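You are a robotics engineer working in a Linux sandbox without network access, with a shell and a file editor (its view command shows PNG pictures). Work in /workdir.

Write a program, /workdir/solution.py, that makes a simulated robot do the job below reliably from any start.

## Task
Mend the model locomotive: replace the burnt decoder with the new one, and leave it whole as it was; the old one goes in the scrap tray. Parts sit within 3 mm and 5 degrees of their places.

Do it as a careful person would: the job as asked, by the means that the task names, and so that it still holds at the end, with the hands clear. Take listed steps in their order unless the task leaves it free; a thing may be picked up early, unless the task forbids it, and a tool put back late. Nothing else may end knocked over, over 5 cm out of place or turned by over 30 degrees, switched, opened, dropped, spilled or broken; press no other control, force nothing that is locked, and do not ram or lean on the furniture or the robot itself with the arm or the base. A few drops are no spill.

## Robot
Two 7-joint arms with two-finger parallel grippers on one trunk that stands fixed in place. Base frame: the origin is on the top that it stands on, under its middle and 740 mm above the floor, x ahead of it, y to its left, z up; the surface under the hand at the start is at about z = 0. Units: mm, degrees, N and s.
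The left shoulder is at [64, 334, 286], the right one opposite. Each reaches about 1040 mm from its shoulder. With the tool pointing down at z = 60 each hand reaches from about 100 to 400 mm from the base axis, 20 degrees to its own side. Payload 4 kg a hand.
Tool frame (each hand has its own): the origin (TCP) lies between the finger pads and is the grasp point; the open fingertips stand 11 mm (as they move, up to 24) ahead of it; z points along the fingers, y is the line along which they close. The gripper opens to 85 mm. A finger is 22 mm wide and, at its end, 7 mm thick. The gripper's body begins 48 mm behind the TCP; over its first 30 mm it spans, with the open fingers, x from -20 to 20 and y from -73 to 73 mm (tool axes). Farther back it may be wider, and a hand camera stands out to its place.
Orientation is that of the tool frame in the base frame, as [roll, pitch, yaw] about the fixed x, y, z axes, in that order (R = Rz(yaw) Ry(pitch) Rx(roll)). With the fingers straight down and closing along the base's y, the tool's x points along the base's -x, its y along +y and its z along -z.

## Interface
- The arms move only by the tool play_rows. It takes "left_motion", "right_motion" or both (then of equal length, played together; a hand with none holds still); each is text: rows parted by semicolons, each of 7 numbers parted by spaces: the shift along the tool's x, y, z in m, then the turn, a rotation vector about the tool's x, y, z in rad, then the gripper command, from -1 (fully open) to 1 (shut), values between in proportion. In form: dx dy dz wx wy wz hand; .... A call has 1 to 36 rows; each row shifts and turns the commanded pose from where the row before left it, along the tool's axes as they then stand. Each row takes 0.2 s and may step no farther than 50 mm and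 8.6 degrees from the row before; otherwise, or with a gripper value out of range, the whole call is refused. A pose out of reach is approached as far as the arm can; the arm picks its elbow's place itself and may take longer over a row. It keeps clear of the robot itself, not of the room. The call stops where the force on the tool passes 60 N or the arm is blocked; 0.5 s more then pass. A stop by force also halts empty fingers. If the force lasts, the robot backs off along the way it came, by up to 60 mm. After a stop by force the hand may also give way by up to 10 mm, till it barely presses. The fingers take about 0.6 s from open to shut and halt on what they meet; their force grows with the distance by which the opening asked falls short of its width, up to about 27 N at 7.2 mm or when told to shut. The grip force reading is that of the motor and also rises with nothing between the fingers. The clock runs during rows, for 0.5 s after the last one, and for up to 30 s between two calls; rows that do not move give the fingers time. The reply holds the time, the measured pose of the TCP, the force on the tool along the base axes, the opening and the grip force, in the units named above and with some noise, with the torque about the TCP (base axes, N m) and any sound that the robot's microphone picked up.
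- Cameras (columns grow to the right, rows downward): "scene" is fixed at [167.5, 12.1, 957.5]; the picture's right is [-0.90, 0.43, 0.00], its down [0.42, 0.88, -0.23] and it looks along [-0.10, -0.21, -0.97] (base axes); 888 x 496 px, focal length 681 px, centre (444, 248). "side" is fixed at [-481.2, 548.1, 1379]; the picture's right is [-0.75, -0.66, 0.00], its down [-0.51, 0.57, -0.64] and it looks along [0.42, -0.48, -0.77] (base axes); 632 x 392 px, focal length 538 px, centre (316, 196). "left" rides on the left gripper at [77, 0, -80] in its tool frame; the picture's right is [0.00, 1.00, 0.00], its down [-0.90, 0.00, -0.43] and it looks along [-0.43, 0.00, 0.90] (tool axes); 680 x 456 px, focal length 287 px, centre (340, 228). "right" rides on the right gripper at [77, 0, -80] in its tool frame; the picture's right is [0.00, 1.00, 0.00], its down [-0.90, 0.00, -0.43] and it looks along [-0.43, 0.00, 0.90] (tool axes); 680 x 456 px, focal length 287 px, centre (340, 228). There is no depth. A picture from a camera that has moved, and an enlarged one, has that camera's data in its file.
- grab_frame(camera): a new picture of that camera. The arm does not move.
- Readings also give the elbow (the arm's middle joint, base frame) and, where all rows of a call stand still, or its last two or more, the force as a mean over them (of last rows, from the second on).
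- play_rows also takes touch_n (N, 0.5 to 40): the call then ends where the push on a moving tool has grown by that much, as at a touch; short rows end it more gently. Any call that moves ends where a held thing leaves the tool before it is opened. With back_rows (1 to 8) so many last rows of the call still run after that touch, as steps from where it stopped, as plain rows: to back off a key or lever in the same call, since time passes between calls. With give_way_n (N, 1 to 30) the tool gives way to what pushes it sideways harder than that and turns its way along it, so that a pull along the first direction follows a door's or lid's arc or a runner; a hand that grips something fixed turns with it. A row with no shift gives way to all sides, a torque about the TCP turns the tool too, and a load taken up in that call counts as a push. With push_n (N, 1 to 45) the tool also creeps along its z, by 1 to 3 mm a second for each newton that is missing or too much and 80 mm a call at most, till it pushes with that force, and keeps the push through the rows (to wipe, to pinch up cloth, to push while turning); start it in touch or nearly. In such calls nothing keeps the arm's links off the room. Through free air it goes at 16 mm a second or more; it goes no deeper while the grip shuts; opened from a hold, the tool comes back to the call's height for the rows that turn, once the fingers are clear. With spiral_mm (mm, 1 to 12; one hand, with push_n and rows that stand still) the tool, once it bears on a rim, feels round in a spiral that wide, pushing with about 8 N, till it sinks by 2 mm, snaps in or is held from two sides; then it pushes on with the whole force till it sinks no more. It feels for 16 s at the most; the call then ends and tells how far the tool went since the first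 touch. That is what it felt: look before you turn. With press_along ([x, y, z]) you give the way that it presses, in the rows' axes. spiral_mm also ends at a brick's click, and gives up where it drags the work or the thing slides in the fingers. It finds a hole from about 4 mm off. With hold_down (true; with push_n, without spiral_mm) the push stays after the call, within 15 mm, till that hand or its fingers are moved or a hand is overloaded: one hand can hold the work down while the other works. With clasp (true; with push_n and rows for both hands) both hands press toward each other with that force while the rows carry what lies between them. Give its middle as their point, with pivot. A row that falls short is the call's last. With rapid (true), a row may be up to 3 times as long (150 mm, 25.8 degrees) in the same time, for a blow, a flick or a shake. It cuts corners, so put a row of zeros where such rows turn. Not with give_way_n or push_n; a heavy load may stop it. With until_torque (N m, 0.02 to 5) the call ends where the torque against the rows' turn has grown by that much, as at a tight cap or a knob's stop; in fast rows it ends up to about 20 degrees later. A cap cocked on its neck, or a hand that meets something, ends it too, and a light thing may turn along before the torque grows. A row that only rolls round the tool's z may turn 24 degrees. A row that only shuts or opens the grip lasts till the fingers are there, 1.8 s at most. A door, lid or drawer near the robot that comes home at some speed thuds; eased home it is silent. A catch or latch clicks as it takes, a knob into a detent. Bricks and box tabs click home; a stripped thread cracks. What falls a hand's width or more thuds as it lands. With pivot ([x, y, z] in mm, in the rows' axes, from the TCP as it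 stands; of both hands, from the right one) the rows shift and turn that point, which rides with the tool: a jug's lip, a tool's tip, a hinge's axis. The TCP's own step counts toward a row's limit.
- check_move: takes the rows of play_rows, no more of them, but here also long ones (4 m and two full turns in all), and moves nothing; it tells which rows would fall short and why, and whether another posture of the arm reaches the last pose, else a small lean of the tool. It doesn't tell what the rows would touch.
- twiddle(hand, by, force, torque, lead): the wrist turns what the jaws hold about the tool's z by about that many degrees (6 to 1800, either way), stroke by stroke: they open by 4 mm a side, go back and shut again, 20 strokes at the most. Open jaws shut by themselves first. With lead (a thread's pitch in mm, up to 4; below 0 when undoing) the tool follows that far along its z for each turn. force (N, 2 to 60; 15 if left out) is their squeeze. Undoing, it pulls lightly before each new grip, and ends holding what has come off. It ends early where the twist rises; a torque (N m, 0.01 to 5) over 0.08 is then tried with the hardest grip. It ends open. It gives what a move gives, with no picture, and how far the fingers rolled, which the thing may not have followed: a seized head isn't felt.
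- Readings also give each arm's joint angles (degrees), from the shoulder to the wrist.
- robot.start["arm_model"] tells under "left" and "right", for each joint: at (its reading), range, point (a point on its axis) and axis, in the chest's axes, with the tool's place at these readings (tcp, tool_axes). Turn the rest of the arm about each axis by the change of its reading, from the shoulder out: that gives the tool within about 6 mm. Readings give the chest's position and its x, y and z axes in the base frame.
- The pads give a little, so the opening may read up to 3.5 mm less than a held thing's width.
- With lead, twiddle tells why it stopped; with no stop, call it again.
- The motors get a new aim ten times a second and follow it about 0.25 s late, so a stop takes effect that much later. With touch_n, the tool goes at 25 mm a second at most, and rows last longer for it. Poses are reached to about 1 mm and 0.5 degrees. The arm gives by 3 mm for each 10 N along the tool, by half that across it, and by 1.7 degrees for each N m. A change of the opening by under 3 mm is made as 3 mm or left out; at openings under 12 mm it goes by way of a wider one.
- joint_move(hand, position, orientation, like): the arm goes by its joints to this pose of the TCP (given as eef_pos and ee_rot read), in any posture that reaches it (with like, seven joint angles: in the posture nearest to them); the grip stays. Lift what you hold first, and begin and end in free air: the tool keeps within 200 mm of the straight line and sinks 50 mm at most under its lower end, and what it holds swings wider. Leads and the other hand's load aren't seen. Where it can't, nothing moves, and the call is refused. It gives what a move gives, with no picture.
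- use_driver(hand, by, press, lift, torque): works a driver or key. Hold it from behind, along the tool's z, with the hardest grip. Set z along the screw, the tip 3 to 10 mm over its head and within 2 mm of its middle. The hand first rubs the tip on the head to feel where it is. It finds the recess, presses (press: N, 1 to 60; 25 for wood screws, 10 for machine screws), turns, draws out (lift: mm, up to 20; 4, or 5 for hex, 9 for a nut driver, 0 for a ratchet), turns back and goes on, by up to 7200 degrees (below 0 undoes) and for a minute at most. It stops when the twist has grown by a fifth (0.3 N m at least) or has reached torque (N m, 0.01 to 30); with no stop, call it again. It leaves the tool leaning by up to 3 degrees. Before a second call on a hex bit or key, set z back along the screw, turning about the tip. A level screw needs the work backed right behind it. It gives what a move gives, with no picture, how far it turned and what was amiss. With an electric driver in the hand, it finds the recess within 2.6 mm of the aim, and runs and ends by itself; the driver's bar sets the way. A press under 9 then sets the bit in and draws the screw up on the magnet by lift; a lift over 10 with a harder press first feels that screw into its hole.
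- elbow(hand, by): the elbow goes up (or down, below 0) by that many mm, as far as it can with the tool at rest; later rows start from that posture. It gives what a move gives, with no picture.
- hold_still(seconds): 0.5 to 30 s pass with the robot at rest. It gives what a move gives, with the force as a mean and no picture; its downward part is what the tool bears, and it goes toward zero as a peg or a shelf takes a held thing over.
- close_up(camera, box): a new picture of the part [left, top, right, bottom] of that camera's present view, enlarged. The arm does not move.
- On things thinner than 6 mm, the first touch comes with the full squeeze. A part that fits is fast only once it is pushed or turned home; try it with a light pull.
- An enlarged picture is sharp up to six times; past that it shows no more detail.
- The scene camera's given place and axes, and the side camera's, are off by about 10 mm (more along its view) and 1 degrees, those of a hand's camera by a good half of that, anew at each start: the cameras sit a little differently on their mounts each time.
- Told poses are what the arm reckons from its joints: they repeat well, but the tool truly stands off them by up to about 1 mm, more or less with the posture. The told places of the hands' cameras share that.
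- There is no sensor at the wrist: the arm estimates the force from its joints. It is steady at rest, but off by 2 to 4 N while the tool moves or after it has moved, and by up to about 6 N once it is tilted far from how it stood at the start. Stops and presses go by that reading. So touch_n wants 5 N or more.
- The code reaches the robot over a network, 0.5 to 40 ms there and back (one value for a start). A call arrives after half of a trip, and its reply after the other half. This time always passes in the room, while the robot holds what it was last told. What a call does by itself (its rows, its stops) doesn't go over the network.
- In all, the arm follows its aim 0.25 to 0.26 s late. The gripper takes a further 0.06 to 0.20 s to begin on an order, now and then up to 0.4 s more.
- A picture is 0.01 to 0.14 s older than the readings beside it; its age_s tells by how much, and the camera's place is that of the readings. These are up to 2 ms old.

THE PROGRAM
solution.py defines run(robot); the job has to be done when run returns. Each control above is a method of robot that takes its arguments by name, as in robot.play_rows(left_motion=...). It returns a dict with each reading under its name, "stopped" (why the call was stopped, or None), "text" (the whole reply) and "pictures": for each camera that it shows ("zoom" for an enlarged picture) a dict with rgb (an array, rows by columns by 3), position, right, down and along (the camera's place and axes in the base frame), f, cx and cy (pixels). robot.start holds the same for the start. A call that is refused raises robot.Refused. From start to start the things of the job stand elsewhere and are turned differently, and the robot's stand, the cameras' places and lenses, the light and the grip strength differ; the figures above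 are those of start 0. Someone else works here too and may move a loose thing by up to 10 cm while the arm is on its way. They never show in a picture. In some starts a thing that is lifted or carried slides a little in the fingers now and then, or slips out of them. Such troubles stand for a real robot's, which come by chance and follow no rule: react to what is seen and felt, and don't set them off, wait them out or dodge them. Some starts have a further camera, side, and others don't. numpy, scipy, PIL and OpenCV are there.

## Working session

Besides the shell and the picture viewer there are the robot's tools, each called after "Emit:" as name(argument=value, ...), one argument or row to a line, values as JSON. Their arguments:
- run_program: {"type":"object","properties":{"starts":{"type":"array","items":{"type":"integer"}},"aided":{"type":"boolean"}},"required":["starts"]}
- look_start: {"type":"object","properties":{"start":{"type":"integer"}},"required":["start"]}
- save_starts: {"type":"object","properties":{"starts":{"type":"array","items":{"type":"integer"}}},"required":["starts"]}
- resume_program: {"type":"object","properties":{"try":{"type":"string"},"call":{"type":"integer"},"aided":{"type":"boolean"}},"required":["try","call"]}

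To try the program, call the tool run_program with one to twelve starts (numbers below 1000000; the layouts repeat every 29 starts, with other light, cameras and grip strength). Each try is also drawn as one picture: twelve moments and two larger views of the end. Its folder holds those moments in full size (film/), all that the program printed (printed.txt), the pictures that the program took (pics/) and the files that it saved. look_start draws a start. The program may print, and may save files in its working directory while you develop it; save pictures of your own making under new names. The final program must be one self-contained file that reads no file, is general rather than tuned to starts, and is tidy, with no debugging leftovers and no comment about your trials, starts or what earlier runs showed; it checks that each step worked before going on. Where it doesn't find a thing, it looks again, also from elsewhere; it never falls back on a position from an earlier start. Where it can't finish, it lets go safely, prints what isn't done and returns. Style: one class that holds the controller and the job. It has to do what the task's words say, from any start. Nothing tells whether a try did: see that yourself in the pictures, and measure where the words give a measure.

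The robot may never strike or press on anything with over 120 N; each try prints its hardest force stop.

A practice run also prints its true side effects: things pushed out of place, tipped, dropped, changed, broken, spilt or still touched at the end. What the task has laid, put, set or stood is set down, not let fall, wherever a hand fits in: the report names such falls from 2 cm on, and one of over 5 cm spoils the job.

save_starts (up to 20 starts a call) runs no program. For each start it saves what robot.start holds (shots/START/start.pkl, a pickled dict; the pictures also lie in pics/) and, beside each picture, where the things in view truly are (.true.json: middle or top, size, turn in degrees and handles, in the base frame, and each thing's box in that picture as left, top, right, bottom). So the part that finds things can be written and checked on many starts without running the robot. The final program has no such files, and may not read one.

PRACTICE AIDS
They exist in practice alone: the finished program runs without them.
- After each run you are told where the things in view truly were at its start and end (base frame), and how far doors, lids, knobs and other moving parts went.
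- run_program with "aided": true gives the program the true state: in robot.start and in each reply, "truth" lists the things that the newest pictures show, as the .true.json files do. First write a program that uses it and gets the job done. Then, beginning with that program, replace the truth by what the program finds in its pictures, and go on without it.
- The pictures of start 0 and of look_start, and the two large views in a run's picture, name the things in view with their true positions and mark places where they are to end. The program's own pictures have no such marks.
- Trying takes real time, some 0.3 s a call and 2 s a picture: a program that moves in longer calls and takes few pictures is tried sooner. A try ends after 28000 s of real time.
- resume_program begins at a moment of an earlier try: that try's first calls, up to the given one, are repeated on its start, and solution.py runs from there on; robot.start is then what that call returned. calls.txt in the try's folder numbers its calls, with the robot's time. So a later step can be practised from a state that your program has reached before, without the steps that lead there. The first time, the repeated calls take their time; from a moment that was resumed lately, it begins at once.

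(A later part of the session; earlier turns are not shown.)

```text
truly, at the start (base frame, mm): new decoder middle [47.0, -76.0, 10.0], turned -96.0 degrees; locomotive shell middle [180.0, -220.0, 79.0], turned -90.0 degrees; scrap top [90.0, -154.0, 4.0], turned -171.0 degrees; locomotive leaflet middle [373.0, -280.0, 133.0], turned -88.0 degrees; wiring chart middle [469.0, 295.0, 145.0], turned -90.0 degrees
truly, at the end (base frame, mm): new decoder middle [47.0, -76.0, 10.0], turned -96.0 degrees; locomotive shell middle [180.0, -220.0, 79.0], turned -90.0 degrees; burnt decoder middle [101.0, -155.0, 14.0], turned -30.0 degrees; scrap top [90.0, -154.0, 4.0], turned -171.0 degrees; locomotive chassis middle [180.0, -221.0, 46.0], turned -90.0 degrees; scrap tray middle [90.0, -154.0, 11.0], turned -171.0 degrees; locomotive leaflet middle [373.0, -280.0, 133.0], turned -88.0 degrees; antistatic pad middle [160.0, -55.0, 6.0], turned -90.0 degrees; blue plug middle [179.0, 80.0, 7.0], turned -90.0 degrees; blue lead middle [65.0, 109.0, 3.0]; blue plug middle [179.0, 138.0, 7.0], turned -90.0 degrees
he tool changed by as much as was asked; the commanded pose now lies on the row's line, as far along as the tool got
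   l [100.8, -155.0, 36.7] [180.0, -0.2, -30.0] F [-0.6, 0.1, 1.5] w 28.1 t 58.1
   l [100.3, -153.8, 140.7] [179.9, -0.2, -30.0] F [-1.0, -0.2, 0.9] w 28.1 t 59.4
         [('new decoder', [47.0, -76.0, 10.0], -96.0, 0, [0.0, 20.0]), ('scrap tray', [90.0, -154.0, 11.0], -171.0, 0, [0.0, 22.0]), ('burnt decoder', [101.0, -155.0, 14.0], -30.0, 0, [4.0, 24.0])]
   l [100.1, -153.6, 140.2] [180.0, -0.2, -29.5] F [-0.5, 0.7, -1.7] w 54.8 t 60.5
   l [174.2, 26.3, 149.7] [179.9, 0.0, 0.5] F [-2.1, 0.4, 0.4] w 54.8 t 62.2
         [('omotive shell', [172.0, 26.0, 29.0], 0.0, 0, [0.0, 57.0])]
   l [175.0, 26.1, 28.5] [-179.9, 0.0, 0.4] F [-1.9, 0.4, 0.2] w 54.8 t 64.5
   l [174.9, 26.1, 28.6] [-179.9, 0.1, 0.4] F [-2.3, 0.1, 0.1] w 38.1 t 66.1
   l [173.6, 25.3, 135.3] [-179.9, 0.0, 0.4] F [-1.6, 0.2, -0.2] w 38.1 t 67.8
   l [188.8, -40.1, 134.5] [-179.8, 0.0, 0.4] F [-1.7, 0.7, -0.2] w 38.1 t 69.0
   l [188.9, -60.4, 135.1] [-180.0, 0.2, -59.6] F [-1.1, 0.4, -0.5] w 38.1 t 71.1
   l [180.1, -224.5, 117.7] [-180.0, -0.2, -89.9] F [-1.9, -0.7, -0.4] w 38.1 t 73.0
         [('new decoder', [47.0, -76.0, 10.0], -96.0, 0, [0.0, 20.0]), ('omotive shell', [181.0, -221.0, 118.0], -90.0, 0, [89.0, 146.0]), ('otive chassis', [180.0, -220.0, 46.0], -90.0, 0, [19.0, 73.0])]
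   l [179.2, -224.4, 94.9] [-180.0, 0.2, -89.8] F [-0.4, -1.3, -0.2] w 38.1 t 74.5
   l [179.7, -224.6, 87.9] [-180.0, 0.1, -89.8] F [-1.9, -0.6, -0.8] w 38.1 t 76.4
   l [179.7, -224.4, 84.0] [-180.0, 0.2, -89.8] F [-1.5, 0.2, 0.6] w 38.1 t 77.9
   l [180.0, -224.2, 80.7] [-179.9, 0.1, -89.8] F [-1.0, 1.6, 2.4] w 38.1 t 79.4
   l [180.0, -224.3, 80.5] [-179.9, 0.1, -89.8] F [-1.5, 3.5, 8.4] w 38.1 t 81.0
   l [180.1, -224.5, 80.3] [-180.0, 0.1, -89.8] F [-2.1, 6.3, 15.3] w 38.1 t 82.5
   l [179.8, -224.2, 79.3] [-180.0, 0.1, -89.8] F [-2.6, 8.3, 19.6] w 38.1 t 84.0
      > heard: snap
   l [179.8, -224.3, 79.3] [-180.0, 0.0, -89.8] F [-0.8, 1.3, 0.8] w 38.1 t 85.3
   l [179.8, -224.3, 79.2] [-180.0, 0.0, -89.8] F [-1.4, 1.0, 0.2] w 55.1 t 86.2
   l [179.7, -223.8, 201.0] [-180.0, -0.1, -89.9] F [-1.9, -1.8, 0.3] w 55.1 t 87.5
         [('new decoder', [47.0, -76.0, 10.0], -96.0, 0, [0.0, 20.0]), ('omotive shell', [180.0, -220.0, 79.0], -90.0, 0, [51.0, 108.0]), ('otive chassis', [180.0, -221.0, 46.0], -90.0, 0, [19.0, 73.0]), ('scrap tray', [90.0, -154.0, 11.0], -171.0, 0, [0.0, 22.0])]

start 12: the program ran to its end; ended at 88 s after 80 calls; force stops 0; side effects: none; picture: runs/014_start12/film.png
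truly, at the start (base frame, mm): new decoder middle [202.0, -92.0, 10.0], turned -51.0 degrees; locomotive shell middle [180.0, -220.0, 79.0], turned -90.0 degrees; scrap top [70.0, -130.0, 4.0], turned -120.0 degrees; locomotive leaflet middle [359.0, -312.0, 133.0], turned -89.0 degrees; wiring chart middle [469.0, 295.0, 145.0], turned -90.0 degrees
truly, at the end (base frame, mm): new decoder middle [202.0, -92.0, 10.0], turned -51.0 degrees; locomotive shell middle [181.0, -220.0, 79.0], turned -90.0 degrees; burnt decoder middle [80.0, -131.0, 14.0], turned -30.0 degrees; scrap top [70.0, -130.0, 4.0], turned -120.0 degrees; locomotive chassis middle [181.0, -220.0, 46.0], turned -90.0 degrees; locomotive leaflet middle [359.0, -312.0, 133.0], turned -89.0 degrees; scrap tray middle [70.0, -130.0, 11.0], turned -120.0 degrees; antistatic pad middle [160.0, -55.0, 6.0], turned -90.0 degrees; blue plug middle [179.0, 80.0, 7.0], turned -90.0 degrees; blue lead middle [65.0, 109.0, 3.0]; blue plug middle [179.0, 138.0, 7.0], turned -90.0 degrees
n the tool changed by as much as was asked; the commanded pose now lies on the row's line, as far along as the tool got
   l [80.1, -130.7, 35.8] [-179.8, 0.1, -29.9] F [-0.1, -1.0, 1.2] w 27.9 t 58.3
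   l [80.4, -129.5, 139.9] [-179.9, 0.1, -29.9] F [0.5, -1.9, 0.8] w 27.9 t 59.5
         [('new decoder', [202.0, -92.0, 10.0], -51.0, 0, [0.0, 20.0]), ('scrap tray', [70.0, -130.0, 11.0], -120.0, 0, [0.0, 22.0]), ('burnt decoder', [80.0, -131.0, 14.0], -30.0, 0, [4.0, 24.0])]
   l [80.4, -129.5, 139.8] [-179.9, 0.1, -29.9] F [0.5, -1.8, 0.8] w 54.8 t 60.5
   l [174.8, 25.6, 149.2] [179.8, 0.0, 0.4] F [-0.7, -0.7, 1.4] w 54.8 t 62.0
         [('omotive shell', [170.0, 24.0, 29.0], 0.0, 0, [0.0, 57.0])]
   l [174.8, 24.5, 28.7] [-179.9, -0.1, 0.2] F [0.2, -0.5, 0.2] w 54.8 t 64.3
   l [174.8, 24.4, 28.8] [180.0, -0.1, 0.2] F [0.2, -0.4, 0.3] w 38.1 t 65.9
   l [175.5, 26.1, 135.3] [180.0, -0.2, 0.2] F [-0.1, 0.0, 0.7] w 38.1 t 67.6
   l [191.0, -39.5, 134.0] [-179.8, -0.1, 0.3] F [-0.4, -0.2, 0.7] w 38.1 t 68.7
   l [190.5, -59.0, 134.7] [180.0, -0.3, -60.0] F [-1.4, -1.0, 1.1] w 38.1 t 70.8
   l [181.0, -223.3, 117.9] [180.0, 0.0, -89.8] F [0.1, -1.1, 0.5] w 38.1 t 72.8
         [('new decoder', [202.0, -92.0, 10.0], -51.0, 0, [0.0, 20.0]), ('omotive shell', [181.0, -219.0, 118.0], -90.0, 0, [89.0, 147.0]), ('otive chassis', [180.0, -221.0, 46.0], -90.0, 0, [19.0, 73.0])]
   l [180.8, -223.3, 95.1] [180.0, -0.1, -89.7] F [-0.4, -1.2, 1.3] w 38.1 t 74.3
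   l [180.6, -223.8, 87.7] [180.0, -0.1, -89.7] F [-1.1, -1.6, 1.7] w 38.1 t 76.2
   l [180.7, -223.7, 84.2] [180.0, -0.1, -89.7] F [-1.2, -1.0, 2.0] w 38.1 t 77.7
   l [180.7, -224.1, 80.9] [179.9, -0.1, -89.7] F [-2.0, -1.7, 1.4] w 38.1 t 79.2
   l [180.9, -224.3, 80.3] [179.7, -0.1, -89.7] F [-1.4, -1.4, 6.4] w 38.1 t 80.8
   l [181.0, -224.5, 80.1] [179.8, -0.1, -89.7] F [-1.9, 0.6, 13.0] w 38.1 t 82.3
   l [180.2, -224.6, 79.3] [179.8, -0.1, -89.7] F [-3.7, 3.2, 18.5] w 38.1 t 83.8
      > heard: snap
   l [180.2, -224.3, 79.4] [179.8, -0.1, -89.7] F [-2.3, -3.8, 0.0] w 38.1 t 85.1
   l [181.0, -223.8, 80.1] [179.8, -0.1, -89.7] F [-0.4, -1.5, 1.1] w 54.8 t 86.2
   l [181.5, -223.5, 200.5] [179.8, -0.2, -89.7] F [0.2, -0.3, 1.5] w 54.8 t 87.5
         [('new decoder', [202.0, -92.0, 10.0], -51.0, 0, [0.0, 20.0]), ('omotive shell', [181.0, -220.0, 79.0], -90.0, 0, [51.0, 108.0]), ('otive chassis', [181.0, -220.0, 46.0], -90.0, 0, [19.0, 73.0]), ('scrap tray', [70.0, -130.0, 11.0], -120.0, 0, [0.0, 22.0])]

start 13: the program ran to its end; ended at 89 s after 80 calls; force stops 0; side effects: none; picture: runs/014_start13/film.png
truly, at the start (base frame, mm): new decoder middle [254.0, -288.0, 10.0], turned 112.0 degrees; locomotive shell middle [180.0, -219.0, 79.0], turned -90.0 degrees; scrap top [75.0, -128.0, 4.0], turned -82.0 degrees; locomotive leaflet middle [415.0, -275.0, 133.0], turned -93.0 degrees; locomotive chassis middle [180.0, -220.0, 46.0], turned -90.0 degrees
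truly, at the end (base frame, mm): new decoder middle [254.0, -288.0, 10.0], turned 112.0 degrees; locomotive shell middle [180.0, -223.0, 84.0], turned -90.0 degrees; burnt decoder middle [85.0, -129.0, 14.0], turned -30.0 degrees; scrap top [75.0, -128.0, 4.0], turned -82.0 degrees; locomotive chassis middle [181.0, -219.0, 46.0], turned -90.0 degrees; scrap tray middle [75.0, -128.0, 11.0], turned -82.0 degrees; antistatic pad middle [160.0, -55.0, 6.0], turned -90.0 degrees; locomotive leaflet middle [415.0, -275.0, 133.0], turned -93.0 degrees; blue plug middle [178.0, 80.0, 7.0], turned -90.0 degrees; blue lead middle [65.0, 109.0, 3.0]; blue plug middle [178.0, 138.0, 7.0], turned -90.0 degrees
ft hand): the force on the tool changed by as much as was asked; the commanded pose now lies on the row's line, as far along as the tool got
   l [85.9, -129.4, 35.8] [-179.8, -0.2, -29.8] F [0.0, 0.0, 1.4] w 27.9 t 59.3
   l [85.1, -128.0, 140.8] [-179.9, -0.3, -29.8] F [-0.8, 0.8, -0.3] w 27.9 t 60.5
         [('new decoder', [254.0, -288.0, 10.0], 112.0, 0, [0.0, 20.0]), ('scrap tray', [75.0, -128.0, 11.0], -82.0, 0, [0.0, 22.0]), ('burnt decoder', [85.0, -129.0, 14.0], -30.0, 0, [4.0, 24.0])]
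   l [84.6, -127.6, 140.3] [-179.9, -0.3, -29.8] F [-0.8, 0.6, -0.2] w 54.9 t 61.7
   l [174.9, 25.5, 149.6] [179.9, 0.2, 0.1] F [-2.0, 0.4, 0.6] w 54.9 t 63.3
         [('omotive shell', [170.0, 26.0, 29.0], 0.0, 0, [0.0, 57.0])]
   l [173.6, 26.1, 28.5] [179.9, 0.2, 0.1] F [-1.1, 0.7, 1.2] w 54.9 t 65.6
   l [173.6, 26.0, 28.6] [179.9, 0.2, 0.1] F [-1.3, 0.7, 1.1] w 38.1 t 66.6
   l [175.2, 25.0, 135.5] [179.9, 0.2, 0.1] F [-1.1, 1.4, -0.5] w 38.1 t 68.3
   l [190.2, -40.2, 134.4] [180.0, 0.2, 0.1] F [-1.0, 1.5, 0.0] w 38.1 t 69.4
   l [191.2, -60.4, 134.9] [180.0, 0.0, -59.8] F [-1.5, 1.7, -0.3] w 38.1 t 71.5
   l [180.2, -224.0, 117.6] [-180.0, -0.2, -89.9] F [-0.7, 0.7, -0.7] w 38.1 t 73.6
         [('new decoder', [254.0, -288.0, 10.0], 112.0, 0, [0.0, 20.0]), ('omotive shell', [180.0, -221.0, 118.0], -90.0, 0, [88.0, 147.0]), ('otive chassis', [181.0, -219.0, 46.0], -90.0, 0, [19.0, 73.0])]
   l [180.5, -224.7, 95.4] [-179.9, -0.2, -89.8] F [-0.8, 0.0, 1.5] w 38.1 t 75.1
   l [180.1, -224.6, 87.9] [-179.9, -0.2, -89.8] F [-1.0, -0.3, 1.9] w 38.1 t 77.1
   l [180.3, -224.6, 87.2] [179.9, 0.3, -89.8] F [-1.7, 1.1, 7.2] w 38.1 t 78.6
   l [180.3, -225.1, 85.8] [-179.9, 0.6, -89.8] F [-1.7, 1.0, 10.1] w 38.1 t 80.1
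   l [180.5, -225.7, 83.0] [-179.9, 0.4, -89.8] F [-2.3, 0.9, 11.6] w 38.1 t 81.6
   l [180.5, -225.7, 82.7] [-179.9, 0.2, -89.8] F [-2.5, 3.5, 17.1] w 38.1 t 83.1
   l [180.5, -225.8, 82.7] [-179.9, 0.0, -89.8] F [-3.4, 6.9, 23.6] w 38.1 t 84.7
   l [180.5, -225.8, 82.9] [-179.9, -0.2, -89.8] F [-1.9, 0.7, 5.6] w 38.1 t 86.0
   l [180.5, -225.9, 82.9] [-179.9, -0.2, -89.8] F [-2.3, 0.3, 1.2] w 54.9 t 87.3
   l [180.6, -224.5, 200.5] [-179.9, -0.3, -89.8] F [-0.7, 0.7, 0.1] w 54.9 t 88.6
         [('new decoder', [254.0, -288.0, 10.0], 112.0, 0, [0.0, 20.0]), ('omotive shell', [180.0, -223.0, 84.0], -90.0, 3, [51.0, 116.0]), ('otive chassis', [181.0, -219.0, 46.0], -90.0, 0, [19.0, 73.0]), ('scrap tray', [75.0, -128.0, 11.0], -82.0, 0, [0.0, 22.0])]

start 15: the program ran to its end; ended at 90 s after 80 calls; force stops 0; side effects: none; picture: runs/014_start15/film.png
truly, at the start (base frame, mm): new decoder middle [98.0, -66.0, 10.0], turned 88.0 degrees; locomotive shell middle [180.0, -220.0, 79.0], turned -90.0 degrees; scrap top [70.0, -163.0, 4.0], turned -99.0 degrees; locomotive leaflet middle [406.0, -173.0, 133.0], turned -89.0 degrees; wiring chart middle [469.0, 295.0, 145.0], turned -90.0 degrees; locomotive chassis middle [180.0, -220.0, 46.0], turned -90.0 degrees
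truly, at the end (base frame, mm): new decoder middle [98.0, -66.0, 10.0], turned 88.0 degrees; locomotive shell middle [180.0, -221.0, 79.0], turned -90.0 degrees; burnt decoder middle [87.0, -157.0, 13.0], turned -30.0 degrees; scrap top [70.0, -164.0, 4.0], turned -99.0 degrees; locomotive chassis middle [180.0, -221.0, 46.0], turned -90.0 degrees; scrap tray middle [70.0, -164.0, 11.0], turned -99.0 degrees; locomotive leaflet middle [406.0, -173.0, 133.0], turned -89.0 degrees; antistatic pad middle [160.0, -55.0, 6.0], turned -90.0 degrees; blue plug middle [179.0, 80.0, 7.0], turned -90.0 degrees; blue lead middle [65.0, 109.0, 3.0]; blue plug middle [179.0, 138.0, 7.0], turned -90.0 degrees
n the tool changed by as much as was asked; the commanded pose now lies on the row's line, as far along as the tool got
   l [79.5, -165.7, 36.9] [172.5, -4.2, -30.0] F [0.4, -1.6, 0.2] w 28.1 t 60.0
   l [79.8, -161.0, 139.7] [172.5, -4.3, -29.9] F [0.1, -1.2, -1.3] w 28.1 t 61.1
         [('new decoder', [98.0, -66.0, 10.0], 88.0, 0, [0.0, 20.0]), ('scrap tray', [70.0, -164.0, 11.0], -99.0, 0, [0.0, 22.0]), ('burnt decoder', [87.0, -157.0, 13.0], -30.0, 90, [4.0, 22.0])]
   l [79.8, -161.5, 139.0] [172.5, -4.3, -30.0] F [0.1, -1.6, -0.3] w 55.0 t 62.2
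   l [173.9, 26.9, 149.7] [179.9, 0.2, 0.3] F [-0.1, -1.6, -0.3] w 55.0 t 64.0
         [('omotive shell', [171.0, 25.0, 29.0], 0.0, 0, [0.0, 57.0])]
   l [174.0, 26.6, 28.2] [-179.9, 0.1, 0.2] F [0.3, -0.9, -0.5] w 55.0 t 66.3
   l [174.0, 26.6, 28.3] [-179.9, 0.1, 0.2] F [0.2, -0.9, 0.1] w 37.8 t 68.0
   l [173.9, 26.8, 135.0] [-179.9, 0.1, 0.2] F [0.4, -0.5, -2.1] w 37.8 t 69.7
   l [189.5, -37.9, 134.4] [-179.8, 0.2, 0.2] F [0.2, -0.7, -1.8] w 37.8 t 70.8
   l [189.7, -58.7, 134.4] [-179.8, -0.1, -59.5] F [0.7, -0.7, -2.2] w 37.8 t 72.9
   l [179.6, -222.6, 117.5] [-179.8, -0.2, -89.9] F [-0.7, 0.0, -0.9] w 37.8 t 75.0
         [('new decoder', [98.0, -66.0, 10.0], 88.0, 0, [0.0, 20.0]), ('omotive shell', [180.0, -218.0, 112.0], -90.0, 5, [78.0, 146.0]), ('otive chassis', [180.0, -221.0, 46.0], -90.0, 0, [19.0, 73.0])]
   l [180.1, -222.8, 94.9] [-180.0, -0.1, -89.8] F [-0.7, -1.6, 0.0] w 37.8 t 76.5
   l [179.6, -222.8, 89.8] [-180.0, 0.2, -89.8] F [-0.9, -0.1, 2.9] w 37.8 t 78.5
   l [179.3, -223.4, 88.0] [-180.0, 0.4, -89.8] F [-0.4, 0.3, 5.3] w 37.8 t 80.0
   l [179.8, -224.0, 85.7] [180.0, 0.3, -89.8] F [-0.2, -0.5, 7.5] w 37.8 t 81.5
   l [179.5, -224.0, 84.8] [-179.9, 0.0, -89.8] F [0.6, 1.4, 13.3] w 37.8 t 83.0
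   l [179.6, -223.7, 84.0] [-179.9, -0.1, -89.8] F [-0.6, 5.2, 19.8] w 37.8 t 84.6
      > heard: snap
   l [179.7, -224.1, 83.3] [-179.9, -0.5, -89.8] F [-0.2, 5.8, 23.2] w 37.8 t 86.1
   l [179.7, -224.1, 83.3] [-179.9, -0.5, -89.8] F [0.6, -0.7, 5.6] w 37.8 t 87.4
   l [179.7, -224.1, 83.2] [-179.9, -0.5, -89.8] F [0.0, -1.5, -0.4] w 55.4 t 89.0
   l [179.7, -222.9, 200.6] [179.9, 0.2, -89.8] F [0.5, -0.2, -0.2] w 55.4 t 90.3
         [('new decoder', [98.0, -66.0, 10.0], 88.0, 0, [0.0, 20.0]), ('omotive shell', [180.0, -221.0, 79.0], -90.0, 0, [51.0, 108.0]), ('otive chassis', [180.0, -221.0, 46.0], -90.0, 0, [19.0, 73.0]), ('scrap tray', [70.0, -164.0, 11.0], -99.0, 0, [0.0, 22.0])]

start 17: the program ran to its end; ended at 88 s after 80 calls; force stops 0; side effects: none; picture: runs/014_start17/film.png
truly, at the start (base frame, mm): new decoder middle [257.0, -197.0, 10.0], turned -23.0 degrees; locomotive shell middle [180.0, -220.0, 79.0], turned -90.0 degrees; scrap top [68.0, -171.0, 4.0], turned -131.0 degrees; locomotive leaflet middle [400.0, -289.0, 133.0], turned -88.0 degrees; locomotive chassis middle [180.0, -220.0, 46.0], turned -90.0 degrees; wiring chart middle [469.0, 295.0, 145.0], turned -90.0 degrees
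truly, at the end (base frame, mm): new decoder middle [257.0, -197.0, 10.0], turned -23.0 degrees; locomotive shell middle [180.0, -220.0, 79.0], turned -90.0 degrees; burnt decoder middle [77.0, -172.0, 14.0], turned -30.0 degrees; scrap top [68.0, -171.0, 4.0], turned -131.0 degrees; locomotive chassis middle [180.0, -220.0, 46.0], turned -90.0 degrees; scrap tray middle [68.0, -171.0, 11.0], turned -131.0 degrees; locomotive leaflet middle [400.0, -289.0, 133.0], turned -88.0 degrees; antistatic pad middle [160.0, -55.0, 6.0], turned -90.0 degrees; blue plug middle [179.0, 80.0, 7.0], turned -90.0 degrees; blue lead middle [65.0, 109.0, 3.0]; blue plug middle [179.0, 138.0, 7.0], turned -90.0 degrees
ce on the tool changed by as much as was asked; the commanded pose now lies on the row's line, as far along as the tool got
   l [77.3, -172.1, 36.9] [-179.9, -0.2, -29.8] F [0.4, 0.2, 0.1] w 27.9 t 58.3
   l [78.9, -169.8, 140.3] [-180.0, -0.3, -29.8] F [-1.4, -0.5, 0.2] w 27.6 t 59.4
         [('new decoder', [257.0, -197.0, 10.0], -23.0, 0, [0.0, 20.0]), ('scrap tray', [68.0, -171.0, 11.0], -131.0, 0, [0.0, 22.0]), ('burnt decoder', [77.0, -172.0, 14.0], -30.0, 0, [4.0, 24.0])]
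   l [78.9, -170.1, 140.3] [-180.0, -0.2, -29.8] F [-2.0, -0.4, 0.5] w 54.9 t 60.4
   l [176.0, 26.0, 149.1] [179.8, 0.2, -0.1] F [-1.7, -0.7, 0.6] w 54.9 t 62.2
         [('omotive shell', [171.0, 25.0, 29.0], 0.0, 0, [0.0, 57.0])]
   l [175.8, 25.6, 28.3] [179.9, 0.1, -0.2] F [-1.6, -0.3, 1.1] w 54.9 t 64.6
   l [175.8, 25.6, 28.3] [-180.0, 0.2, -0.2] F [-1.6, -0.2, 1.3] w 38.1 t 66.0
   l [176.2, 25.4, 134.6] [-180.0, 0.1, -0.2] F [-1.5, 0.5, -1.4] w 38.1 t 67.7
   l [191.0, -40.2, 134.4] [-179.9, 0.2, -0.2] F [0.6, 1.3, -1.7] w 38.1 t 68.8
   l [191.0, -60.5, 134.8] [179.8, 0.1, -59.9] F [-2.2, 0.1, -0.4] w 38.1 t 71.0
   l [179.7, -223.8, 117.1] [179.8, 0.2, -90.3] F [-1.4, 0.7, 0.0] w 38.1 t 72.9
         [('new decoder', [257.0, -197.0, 10.0], -23.0, 0, [0.0, 20.0]), ('omotive shell', [179.0, -219.0, 114.0], -90.0, 3, [83.0, 146.0]), ('otive chassis', [179.0, -220.0, 46.0], -90.0, 0, [19.0, 73.0])]
   l [180.1, -224.1, 94.3] [179.8, 0.1, -90.2] F [-1.9, 0.0, 1.6] w 38.1 t 74.4
   l [180.4, -224.5, 87.7] [179.8, 0.1, -90.2] F [-1.4, 0.3, 1.9] w 38.1 t 76.4
   l [180.3, -224.1, 85.4] [179.8, 0.4, -90.2] F [-1.1, 0.2, 4.1] w 38.1 t 77.9
   l [180.2, -224.4, 84.4] [179.9, 0.7, -90.2] F [-0.8, 0.3, 7.4] w 38.1 t 79.4
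   l [180.2, -224.5, 83.1] [180.0, 0.8, -90.2] F [-2.0, 2.3, 13.2] w 38.1 t 81.0
   l [180.1, -224.6, 82.2] [179.9, 0.7, -90.2] F [-2.5, 4.3, 18.0] w 38.1 t 82.5
      > heard: snap
   l [180.1, -224.6, 82.1] [179.9, 0.5, -90.2] F [-3.2, 7.3, 24.4] w 38.1 t 84.0
   l [180.1, -224.7, 82.1] [179.9, 0.5, -90.2] F [-1.4, 0.6, 5.9] w 38.1 t 85.3
   l [180.1, -224.7, 82.0] [179.9, 0.6, -90.2] F [-1.3, -0.5, 1.9] w 54.9 t 87.1
   l [180.4, -224.3, 201.0] [179.7, 0.0, -90.2] F [-1.0, -0.4, -0.6] w 54.9 t 88.4
         [('new decoder', [257.0, -197.0, 10.0], -23.0, 0, [0.0, 20.0]), ('omotive shell', [180.0, -220.0, 79.0], -90.0, 0, [51.0, 108.0]), ('otive chassis', [180.0, -220.0, 46.0], -90.0, 0, [19.0, 73.0]), ('scrap tray', [68.0, -171.0, 11.0], -131.0, 0, [0.0, 22.0])]

start 19: the program ran to its end; ended at 90 s after 80 calls; force stops 0; side effects: none; picture: runs/014_start19/film.png
truly, at the start (base frame, mm): new decoder middle [151.0, -94.0, 15.0], turned 57.0 degrees; locomotive shell middle [180.0, -220.0, 79.0], turned -90.0 degrees; scrap top [92.0, -195.0, 4.0], turned 175.0 degrees; locomotive leaflet middle [403.0, -279.0, 133.0], turned -85.0 degrees; wiring chart middle [469.0, 295.0, 145.0], turned -90.0 degrees
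truly, at the end (base frame, mm): new decoder middle [151.0, -94.0, 15.0], turned 57.0 degrees; locomotive shell middle [180.0, -224.0, 84.0], turned -89.0 degrees; burnt decoder middle [102.0, -196.0, 14.0], turned -30.0 degrees; scrap top [92.0, -195.0, 4.0], turned 175.0 degrees; locomotive chassis middle [180.0, -220.0, 46.0], turned -90.0 degrees; scrap tray middle [92.0, -195.0, 11.0], turned 175.0 degrees; locomotive leaflet middle [403.0, -279.0, 133.0], turned -85.0 degrees; antistatic pad middle [160.0, -53.0, 6.0], turned -90.0 degrees; blue plug middle [179.0, 80.0, 7.0], turned -90.0 degrees; blue lead middle [65.0, 109.0, 3.0]; blue plug middle [179.0, 138.0, 7.0], turned -90.0 degrees
nd): the force on the tool changed by as much as was asked; the commanded pose now lies on the row's line, as far along as the tool got
   l [102.5, -195.5, 35.4] [179.9, 0.1, -30.1] F [-1.7, -0.7, -0.7] w 28.1 t 60.3
   l [102.2, -195.8, 140.3] [179.8, 0.0, -30.1] F [-1.4, 1.4, -1.7] w 28.1 t 61.4
         [('new decoder', [151.0, -94.0, 15.0], 57.0, 0, [5.0, 25.0]), ('scrap tray', [92.0, -195.0, 11.0], 175.0, 0, [0.0, 22.0]), ('burnt decoder', [102.0, -196.0, 14.0], -30.0, 0, [4.0, 24.0])]
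   l [102.0, -195.8, 140.4] [179.8, 0.1, -29.6] F [-1.0, 2.0, -1.3] w 55.3 t 62.4
   l [173.5, 24.9, 150.5] [-179.9, 0.1, 0.3] F [0.0, 0.6, -0.8] w 54.7 t 64.2
         [('omotive shell', [171.0, 25.0, 29.0], 0.0, 0, [0.0, 57.0])]
   l [174.2, 25.5, 29.1] [-179.7, 0.1, 0.3] F [-0.2, 0.9, -0.6] w 54.7 t 66.6
   l [174.1, 25.3, 29.2] [-179.7, 0.1, 0.2] F [-0.7, 1.6, -0.7] w 38.0 t 67.8
   l [173.2, 24.7, 135.8] [-179.7, 0.1, 0.2] F [-0.6, 1.1, -1.0] w 38.0 t 69.5
   l [188.8, -40.4, 135.1] [-179.6, 0.1, 0.3] F [-0.2, 0.3, -0.7] w 38.0 t 70.6
   l [189.3, -60.8, 136.0] [-179.9, 0.0, -59.4] F [0.4, 0.2, -1.1] w 38.0 t 72.8
   l [179.5, -224.7, 117.7] [-179.9, 0.1, -89.5] F [-0.2, 0.2, -2.1] w 38.0 t 74.7
         [('new decoder', [151.0, -94.0, 15.0], 57.0, 0, [5.0, 25.0]), ('omotive shell', [179.0, -222.0, 117.0], -90.0, 0, [89.0, 146.0]), ('otive chassis', [180.0, -220.0, 46.0], -90.0, 0, [19.0, 73.0])]
   l [179.2, -224.4, 95.6] [-179.9, 0.0, -89.5] F [-0.2, 0.7, -1.1] w 38.0 t 76.3
   l [179.3, -224.5, 88.1] [-179.9, 0.1, -89.5] F [-0.5, 0.0, -1.4] w 38.0 t 78.2
   l [179.5, -224.8, 87.3] [-179.8, 0.5, -89.5] F [-0.8, -0.3, 3.2] w 38.0 t 79.8
   l [179.5, -225.3, 83.9] [-179.9, 0.5, -89.5] F [-0.8, -0.3, 4.1] w 38.0 t 81.3
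   l [179.9, -225.2, 83.5] [-179.9, 0.2, -89.5] F [-1.6, 1.4, 9.8] w 38.0 t 82.8
   l [179.9, -225.2, 83.5] [-179.9, 0.0, -89.5] F [-2.4, 4.4, 16.5] w 38.0 t 84.4
   l [180.0, -225.6, 83.2] [-180.0, -0.3, -89.5] F [-2.8, 6.2, 21.2] w 38.0 t 85.9
   l [180.0, -225.7, 83.3] [-179.9, -0.4, -89.5] F [-1.3, -0.3, 3.4] w 38.0 t 87.2
   l [180.1, -225.4, 83.5] [-179.9, -0.4, -89.5] F [-0.6, -0.3, -1.5] w 55.3 t 88.6
   l [179.9, -225.2, 202.1] [-180.0, 0.0, -89.5] F [0.0, 1.2, -0.7] w 55.3 t 90.0
         [('new decoder', [151.0, -94.0, 15.0], 57.0, 0, [5.0, 25.0]), ('omotive shell', [180.0, -224.0, 84.0], -89.0, 3, [51.0, 116.0]), ('otive chassis', [180.0, -220.0, 46.0], -90.0, 0, [19.0, 73.0]), ('scrap tray', [92.0, -195.0, 11.0], 175.0, 0, [0.0, 22.0])]

start 21: the program ran to its end; ended at 89 s after 80 calls; force stops 0; side effects: none; picture: runs/014_start21/film.png
truly, at the start (base frame, mm): new decoder middle [236.0, -132.0, 10.0], turned 66.0 degrees; locomotive shell middle [180.0, -220.0, 79.0], turned -90.0 degrees; scrap top [65.0, -125.0, 4.0], turned 98.0 degrees; locomotive leaflet middle [407.0, -174.0, 133.0], turned -86.0 degrees; locomotive chassis middle [180.0, -220.0, 46.0], turned -90.0 degrees; wiring chart middle [469.0, 295.0, 145.0], turned -90.0 degrees
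truly, at the end (base frame, mm): new decoder middle [236.0, -132.0, 10.0], turned 66.0 degrees; locomotive shell middle [180.0, -219.0, 79.0], turned -90.0 degrees; burnt decoder middle [75.0, -125.0, 14.0], turned -30.0 degrees; scrap top [65.0, -125.0, 4.0], turned 98.0 degrees; locomotive chassis middle [180.0, -219.0, 46.0], turned -89.0 degrees; scrap tray middle [65.0, -125.0, 11.0], turned 98.0 degrees; locomotive leaflet middle [407.0, -174.0, 133.0], turned -86.0 degrees; antistatic pad middle [160.0, -55.0, 6.0], turned -90.0 degrees; blue plug middle [179.0, 80.0, 7.0], turned -90.0 degrees; blue lead middle [65.0, 109.0, 3.0]; blue plug middle [179.0, 138.0, 7.0], turned -90.0 degrees
changed by as much as was asked; the commanded pose now lies on the row's line, as far along as the tool got
   l [75.3, -125.2, 39.4] [180.0, 0.0, -30.1] F [1.1, -1.1, 0.3] w 28.1 t 59.4
   l [74.9, -124.9, 140.3] [179.9, -0.1, -30.1] F [-0.3, -1.1, -1.1] w 28.1 t 60.6
         [('new decoder', [236.0, -132.0, 10.0], 66.0, 0, [0.0, 20.0]), ('scrap tray', [65.0, -125.0, 11.0], 98.0, 0, [0.0, 22.0]), ('burnt decoder', [75.0, -125.0, 14.0], -30.0, 0, [4.0, 24.0])]
   l [74.9, -124.9, 140.2] [179.9, -0.1, -30.1] F [-0.4, -1.1, -1.0] w 54.8 t 61.6
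   l [174.4, 25.9, 149.6] [179.7, 0.0, 0.2] F [0.9, -2.1, 0.0] w 54.8 t 63.2
         [('omotive shell', [170.0, 26.0, 29.0], 0.0, 0, [0.0, 57.0])]
   l [173.9, 25.9, 29.0] [179.9, -0.1, 0.1] F [0.9, -1.0, 0.5] w 54.8 t 65.5
   l [173.9, 25.8, 29.0] [179.8, 0.0, 0.1] F [0.7, -0.2, 0.4] w 37.9 t 67.2
   l [174.9, 24.7, 135.5] [180.0, -0.2, 0.1] F [0.8, -1.1, -1.0] w 37.9 t 68.8
   l [189.9, -40.4, 134.6] [-179.9, -0.1, 0.1] F [1.1, -1.1, 0.5] w 37.9 t 70.0
   l [189.8, -61.0, 135.7] [-179.8, -0.1, -59.7] F [1.2, -1.4, -0.5] w 37.9 t 72.1
   l [180.0, -224.5, 119.3] [-180.0, 0.2, -89.8] F [0.5, 0.1, 2.5] w 37.9 t 74.0
         [('new decoder', [236.0, -132.0, 10.0], 66.0, 0, [0.0, 20.0]), ('omotive shell', [180.0, -213.0, 93.0], -89.0, 13, [51.0, 135.0]), ('otive chassis', [180.0, -221.0, 46.0], -89.0, 0, [19.0, 73.0])]
   l [180.2, -231.3, 104.4] [-179.8, -0.9, -89.9] F [-0.9, -7.0, 11.3] w 37.9 t 75.5
   l [180.1, -232.5, 102.3] [-179.8, -1.3, -89.9] F [0.4, -4.0, 18.5] w 37.9 t 77.4
      > heard: snap
   l [180.1, -232.4, 102.2] [-179.7, -1.5, -90.0] F [-0.3, -0.6, 25.0] w 37.9 t 78.9
   l [180.2, -232.4, 99.9] [-179.7, -1.6, -89.9] F [-0.2, -1.9, 26.7] w 37.9 t 80.4
   l [180.1, -232.0, 95.5] [-179.8, -1.6, -90.0] F [-1.0, 0.2, 27.7] w 37.9 t 81.9
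   l [180.3, -232.3, 91.7] [-179.8, -1.6, -90.0] F [-2.0, -1.0, 26.7] w 37.9 t 83.4
   l [180.3, -232.3, 87.9] [-179.8, -1.6, -90.0] F [-1.0, -0.2, 27.9] w 37.9 t 84.9
   l [180.3, -230.9, 87.7] [-179.8, -1.4, -89.9] F [0.4, -6.4, 9.9] w 37.9 t 86.2
   l [180.3, -231.0, 87.7] [-179.8, -1.3, -90.0] F [0.6, -1.4, 1.3] w 55.2 t 88.0
   l [180.3, -224.3, 200.8] [-179.6, 0.0, -89.9] F [0.2, -1.6, 0.2] w 55.2 t 89.3
         [('new decoder', [236.0, -132.0, 10.0], 66.0, 0, [0.0, 20.0]), ('omotive shell', [180.0, -219.0, 79.0], -90.0, 0, [51.0, 108.0]), ('otive chassis', [180.0, -219.0, 46.0], -89.0, 0, [19.0, 73.0]), ('scrap tray', [65.0, -125.0, 11.0], 98.0, 0, [0.0, 22.0])]

start 22: the program ran to its end; ended at 91 s after 80 calls; force stops 0; side effects: none; picture: runs/014_start22/film.png
truly, at the start (base frame, mm): new decoder middle [258.0, -261.0, 10.0], turned -153.0 degrees; locomotive shell middle [180.0, -220.0, 79.0], turned -90.0 degrees; scrap top [63.0, -139.0, 4.0], turned 158.0 degrees; locomotive leaflet middle [415.0, -234.0, 133.0], turned -95.0 degrees; locomotive chassis middle [180.0, -220.0, 46.0], turned -90.0 degrees; wiring chart middle [469.0, 295.0, 145.0], turned -90.0 degrees; antistatic pad middle [160.0, -55.0, 6.0], turned -90.0 degrees
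truly, at the end (base frame, mm): new decoder middle [258.0, -261.0, 10.0], turned -153.0 degrees; locomotive shell middle [180.0, -221.0, 79.0], turned -89.0 degrees; burnt decoder middle [74.0, -139.0, 14.0], turned -30.0 degrees; scrap top [63.0, -139.0, 4.0], turned 158.0 degrees; locomotive chassis middle [180.0, -221.0, 46.0], turned -90.0 degrees; scrap tray middle [63.0, -139.0, 11.0], turned 158.0 degrees; locomotive leaflet middle [415.0, -234.0, 133.0], turned -95.0 degrees; antistatic pad middle [160.0, -55.0, 6.0], turned -90.0 degrees; blue plug middle [179.0, 80.0, 7.0], turned -90.0 degrees; blue lead middle [65.0, 109.0, 3.0]; blue plug middle [179.0, 138.0, 7.0], turned -90.0 degrees
 on the tool changed by as much as was asked; the commanded pose now lies on the row's line, as far along as the tool got
   l [72.7, -139.4, 36.4] [179.9, -0.1, -30.4] F [1.3, -0.8, 1.0] w 27.9 t 61.1
   l [73.2, -138.4, 140.3] [179.8, -0.1, -30.4] F [-1.1, -1.0, 1.2] w 27.9 t 62.4
         [('new decoder', [258.0, -261.0, 10.0], -153.0, 0, [0.0, 20.0]), ('scrap tray', [63.0, -139.0, 11.0], 158.0, 0, [0.0, 22.0]), ('burnt decoder', [74.0, -139.0, 14.0], -30.0, 0, [4.0, 24.0])]
   l [73.2, -138.5, 140.2] [179.8, -0.1, -30.4] F [-1.1, -0.9, 1.3] w 54.9 t 63.6
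   l [173.7, 26.6, 150.8] [-180.0, 0.2, 0.2] F [0.0, -1.8, 0.3] w 54.9 t 65.3
         [('omotive shell', [171.0, 25.0, 29.0], 0.0, 0, [0.0, 57.0])]
   l [173.4, 25.9, 28.8] [-179.8, 0.1, 0.1] F [-0.1, -1.2, 1.5] w 54.9 t 67.7
   l [173.5, 25.7, 29.1] [-179.9, 0.1, 0.1] F [0.3, -2.3, 1.2] w 38.1 t 69.3
   l [174.1, 25.9, 135.4] [-179.9, 0.2, 0.0] F [-0.2, -1.1, -2.2] w 38.1 t 71.1
   l [189.0, -38.8, 134.8] [-179.8, 0.2, 0.0] F [-0.6, -1.7, 0.2] w 38.1 t 72.2
   l [188.7, -59.3, 135.2] [179.9, 0.3, -59.6] F [-0.5, -0.5, -0.6] w 38.1 t 74.3
   l [180.4, -223.4, 117.6] [179.8, 0.3, -89.7] F [0.8, -2.6, 0.4] w 38.1 t 76.3
         [('new decoder', [258.0, -261.0, 10.0], -153.0, 0, [0.0, 20.0]), ('omotive shell', [181.0, -220.0, 117.0], -89.0, 0, [88.0, 145.0]), ('otive chassis', [179.0, -220.0, 46.0], -90.0, 0, [19.0, 73.0])]
   l [179.7, -223.7, 95.0] [179.8, 0.2, -89.6] F [1.5, -2.4, 1.2] w 38.1 t 77.9
   l [179.8, -223.6, 87.8] [179.8, 0.2, -89.6] F [1.9, -0.5, 1.3] w 38.1 t 79.9
   l [179.8, -223.6, 83.6] [179.8, 0.2, -89.6] F [0.7, 0.7, 1.5] w 38.1 t 81.4
   l [179.8, -223.6, 81.1] [-180.0, 0.1, -89.6] F [0.4, -0.1, 0.5] w 38.1 t 82.9
   l [179.9, -223.8, 80.9] [-180.0, 0.1, -89.6] F [-0.1, 2.4, 7.8] w 38.1 t 84.5
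   l [179.9, -223.9, 80.8] [-180.0, 0.2, -89.6] F [-0.5, 4.4, 12.8] w 38.1 t 86.0
   l [179.7, -223.9, 80.0] [-179.9, 0.1, -89.6] F [-0.2, 6.8, 17.8] w 38.1 t 87.5
      > heard: snap
   l [179.8, -223.9, 80.1] [-180.0, 0.1, -89.6] F [1.5, -0.3, -0.7] w 38.1 t 88.9
   l [179.9, -223.9, 80.0] [-180.0, 0.1, -89.6] F [1.5, -0.6, -1.0] w 54.9 t 90.0
   l [179.6, -223.6, 200.7] [-180.0, 0.0, -89.6] F [-0.9, -0.3, 0.8] w 54.9 t 91.4
         [('new decoder', [258.0, -261.0, 10.0], -153.0, 0, [0.0, 20.0]), ('omotive shell', [180.0, -221.0, 79.0], -89.0, 0, [51.0, 108.0]), ('otive chassis', [180.0, -221.0, 46.0], -90.0, 0, [19.0, 73.0]), ('scrap tray', [63.0, -139.0, 11.0], 158.0, 0, [0.0, 22.0])]

start 25: the program ran to its end; ended at 54 s after 53 calls; force stops 0; side effects: lc burnt is still touched; picture: runs/014_start25/film.png
truly, at the start (base frame, mm): new decoder middle [250.0, -215.0, 10.0], turned -155.0 degrees; locomotive shell middle [180.0, -220.0, 79.0], turned -90.0 degrees; scrap top [93.0, -227.0, 4.0], turned -3.0 degrees; locomotive leaflet middle [398.0, -195.0, 133.0], turned -92.0 degrees; locomotive chassis middle [180.0, -220.0, 46.0], turned -90.0 degrees; antistatic pad middle [160.0, -55.0, 6.0], turned -90.0 degrees; wiring chart middle [469.0, 295.0, 145.0], turned -90.0 degrees
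truly, at the end (base frame, mm): new decoder middle [250.0, -215.0, 10.0], turned -155.0 degrees; locomotive shell middle [171.0, 25.0, 29.0], turned 0.0 degrees; burnt decoder middle [113.0, -223.0, 87.0], turned -39.0 degrees; scrap top [93.0, -227.0, 4.0], turned -3.0 degrees; locomotive chassis middle [180.0, -220.0, 46.0], turned -90.0 degrees; scrap tray middle [93.0, -227.0, 11.0], turned -3.0 degrees; antistatic pad middle [160.0, -55.0, 6.0], turned -90.0 degrees; locomotive leaflet middle [398.0, -195.0, 133.0], turned -92.0 degrees; blue plug middle [179.0, 80.0, 7.0], turned -90.0 degrees; blue lead middle [65.0, 109.0, 3.0]; blue plug middle [179.0, 138.0, 7.0], turned -90.0 degrees; yellow plug middle [176.0, 204.0, 7.0], turned -90.0 degrees
 [0.6, 0.0, -0.5] w 38.1 t 27.5
         [('omotive shell', [181.0, -220.0, 117.0], -90.0, 0, [88.0, 146.0]), ('otive chassis', [181.0, -220.0, 46.0], -90.0, 0, [19.0, 73.0])]
   l [190.8, -60.4, 134.4] [-180.0, -0.1, -60.0] F [0.3, 0.2, -1.0] w 38.1 t 29.5
   l [190.5, -39.9, 134.4] [179.9, 0.0, -0.2] F [0.5, 0.8, -2.0] w 38.1 t 31.6
         [('new decoder', [250.0, -215.0, 10.0], -155.0, 0, [0.0, 20.0]), ('omotive shell', [186.0, -40.0, 134.0], 0.0, 0, [105.0, 162.0])]
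   l [175.8, 25.7, 117.3] [179.8, 0.0, -0.3] F [-1.3, 1.1, -0.5] w 38.1 t 32.5
   l [175.3, 25.0, 39.3] [179.9, 0.0, 0.2] F [0.4, 1.6, 1.8] w 38.1 t 33.8
   l [175.6, 25.0, 29.7] [179.9, 0.0, 0.2] F [-1.4, 1.2, 2.6] w 38.1 t 35.7
      > stopped in row 7 (left hand): the force on the tool changed by as much as was asked; the commanded pose now lies on the row's line, as far along as the tool got
   l [175.6, 25.0, 29.7] [179.9, 0.0, 0.2] F [-1.5, 1.0, 0.9] w 54.8 t 36.6
   l [175.6, 25.2, 149.8] [179.7, 0.0, 0.2] F [0.4, -0.3, -0.7] w 54.8 t 37.9
         [('omotive shell', [171.0, 25.0, 29.0], 0.0, 0, [0.0, 57.0])]
   l [179.1, -200.0, 139.3] [-179.9, 0.3, -90.2] F [1.0, 0.9, -1.3] w 54.8 t 41.0
   l [179.3, -199.9, 139.8] [-179.9, 0.2, -90.2] F [1.1, 0.4, -1.2] w 28.1 t 42.1
   l [178.7, -240.2, 109.5] [-179.9, 0.5, -90.2] F [1.0, 0.5, -0.4] w 28.1 t 43.0
   l [179.0, -239.9, 85.9] [-179.9, 0.3, -90.2] F [0.5, 0.7, -1.9] w 28.1 t 44.6
   l [179.6, -240.3, 86.3] [-179.8, 0.2, -90.1] F [1.8, -0.1, -0.7] w 18.1 t 45.5
   l [179.1, -244.1, 87.5] [-180.0, 8.9, -90.2] F [2.1, 1.9, 3.7] w 18.1 t 47.2
   l [179.3, -245.5, 93.9] [179.9, 8.9, -90.2] F [0.6, -0.3, 0.6] w 18.1 t 50.1
      > heard: pop
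   l [179.3, -245.3, 106.2] [179.9, 8.9, -90.2] F [-0.8, 0.1, 0.3] w 18.1 t 51.2
         [('otive chassis', [180.0, -220.0, 46.0], -90.0, 0, [19.0, 73.0]), ('burnt decoder', [179.0, -242.0, 84.0], -90.0, 9, [72.0, 97.0])]
   l [179.3, -200.7, 111.2] [-179.8, -0.1, -90.1] F [0.4, 0.5, 0.4] w 18.1 t 52.2
   l [113.6, -223.2, 110.4] [-179.9, 0.0, -39.3] F [0.8, 0.3, -1.9] w 18.1 t 54.3
      > left hand out of reach, approached as far as the arm can: row 8 (row 8: the arm would meet the robot's body; short by 10.0 mm and 8.0 degrees)
ABORT
         [('new decoder', [250.0, -215.0, 10.0], -155.0, 0, [0.0, 20.0]), ('omotive shell', [171.0, 25.0, 29.0], 0.0, 0, [0.0, 57.0]), ('otive chassis', [180.0, -220.0, 46.0], -90.0, 0, [19.0, 73.0]), ('burnt decoder', [113.0, -223.0, 87.0], -39.0, 1, [77.0, 97.0])]
```

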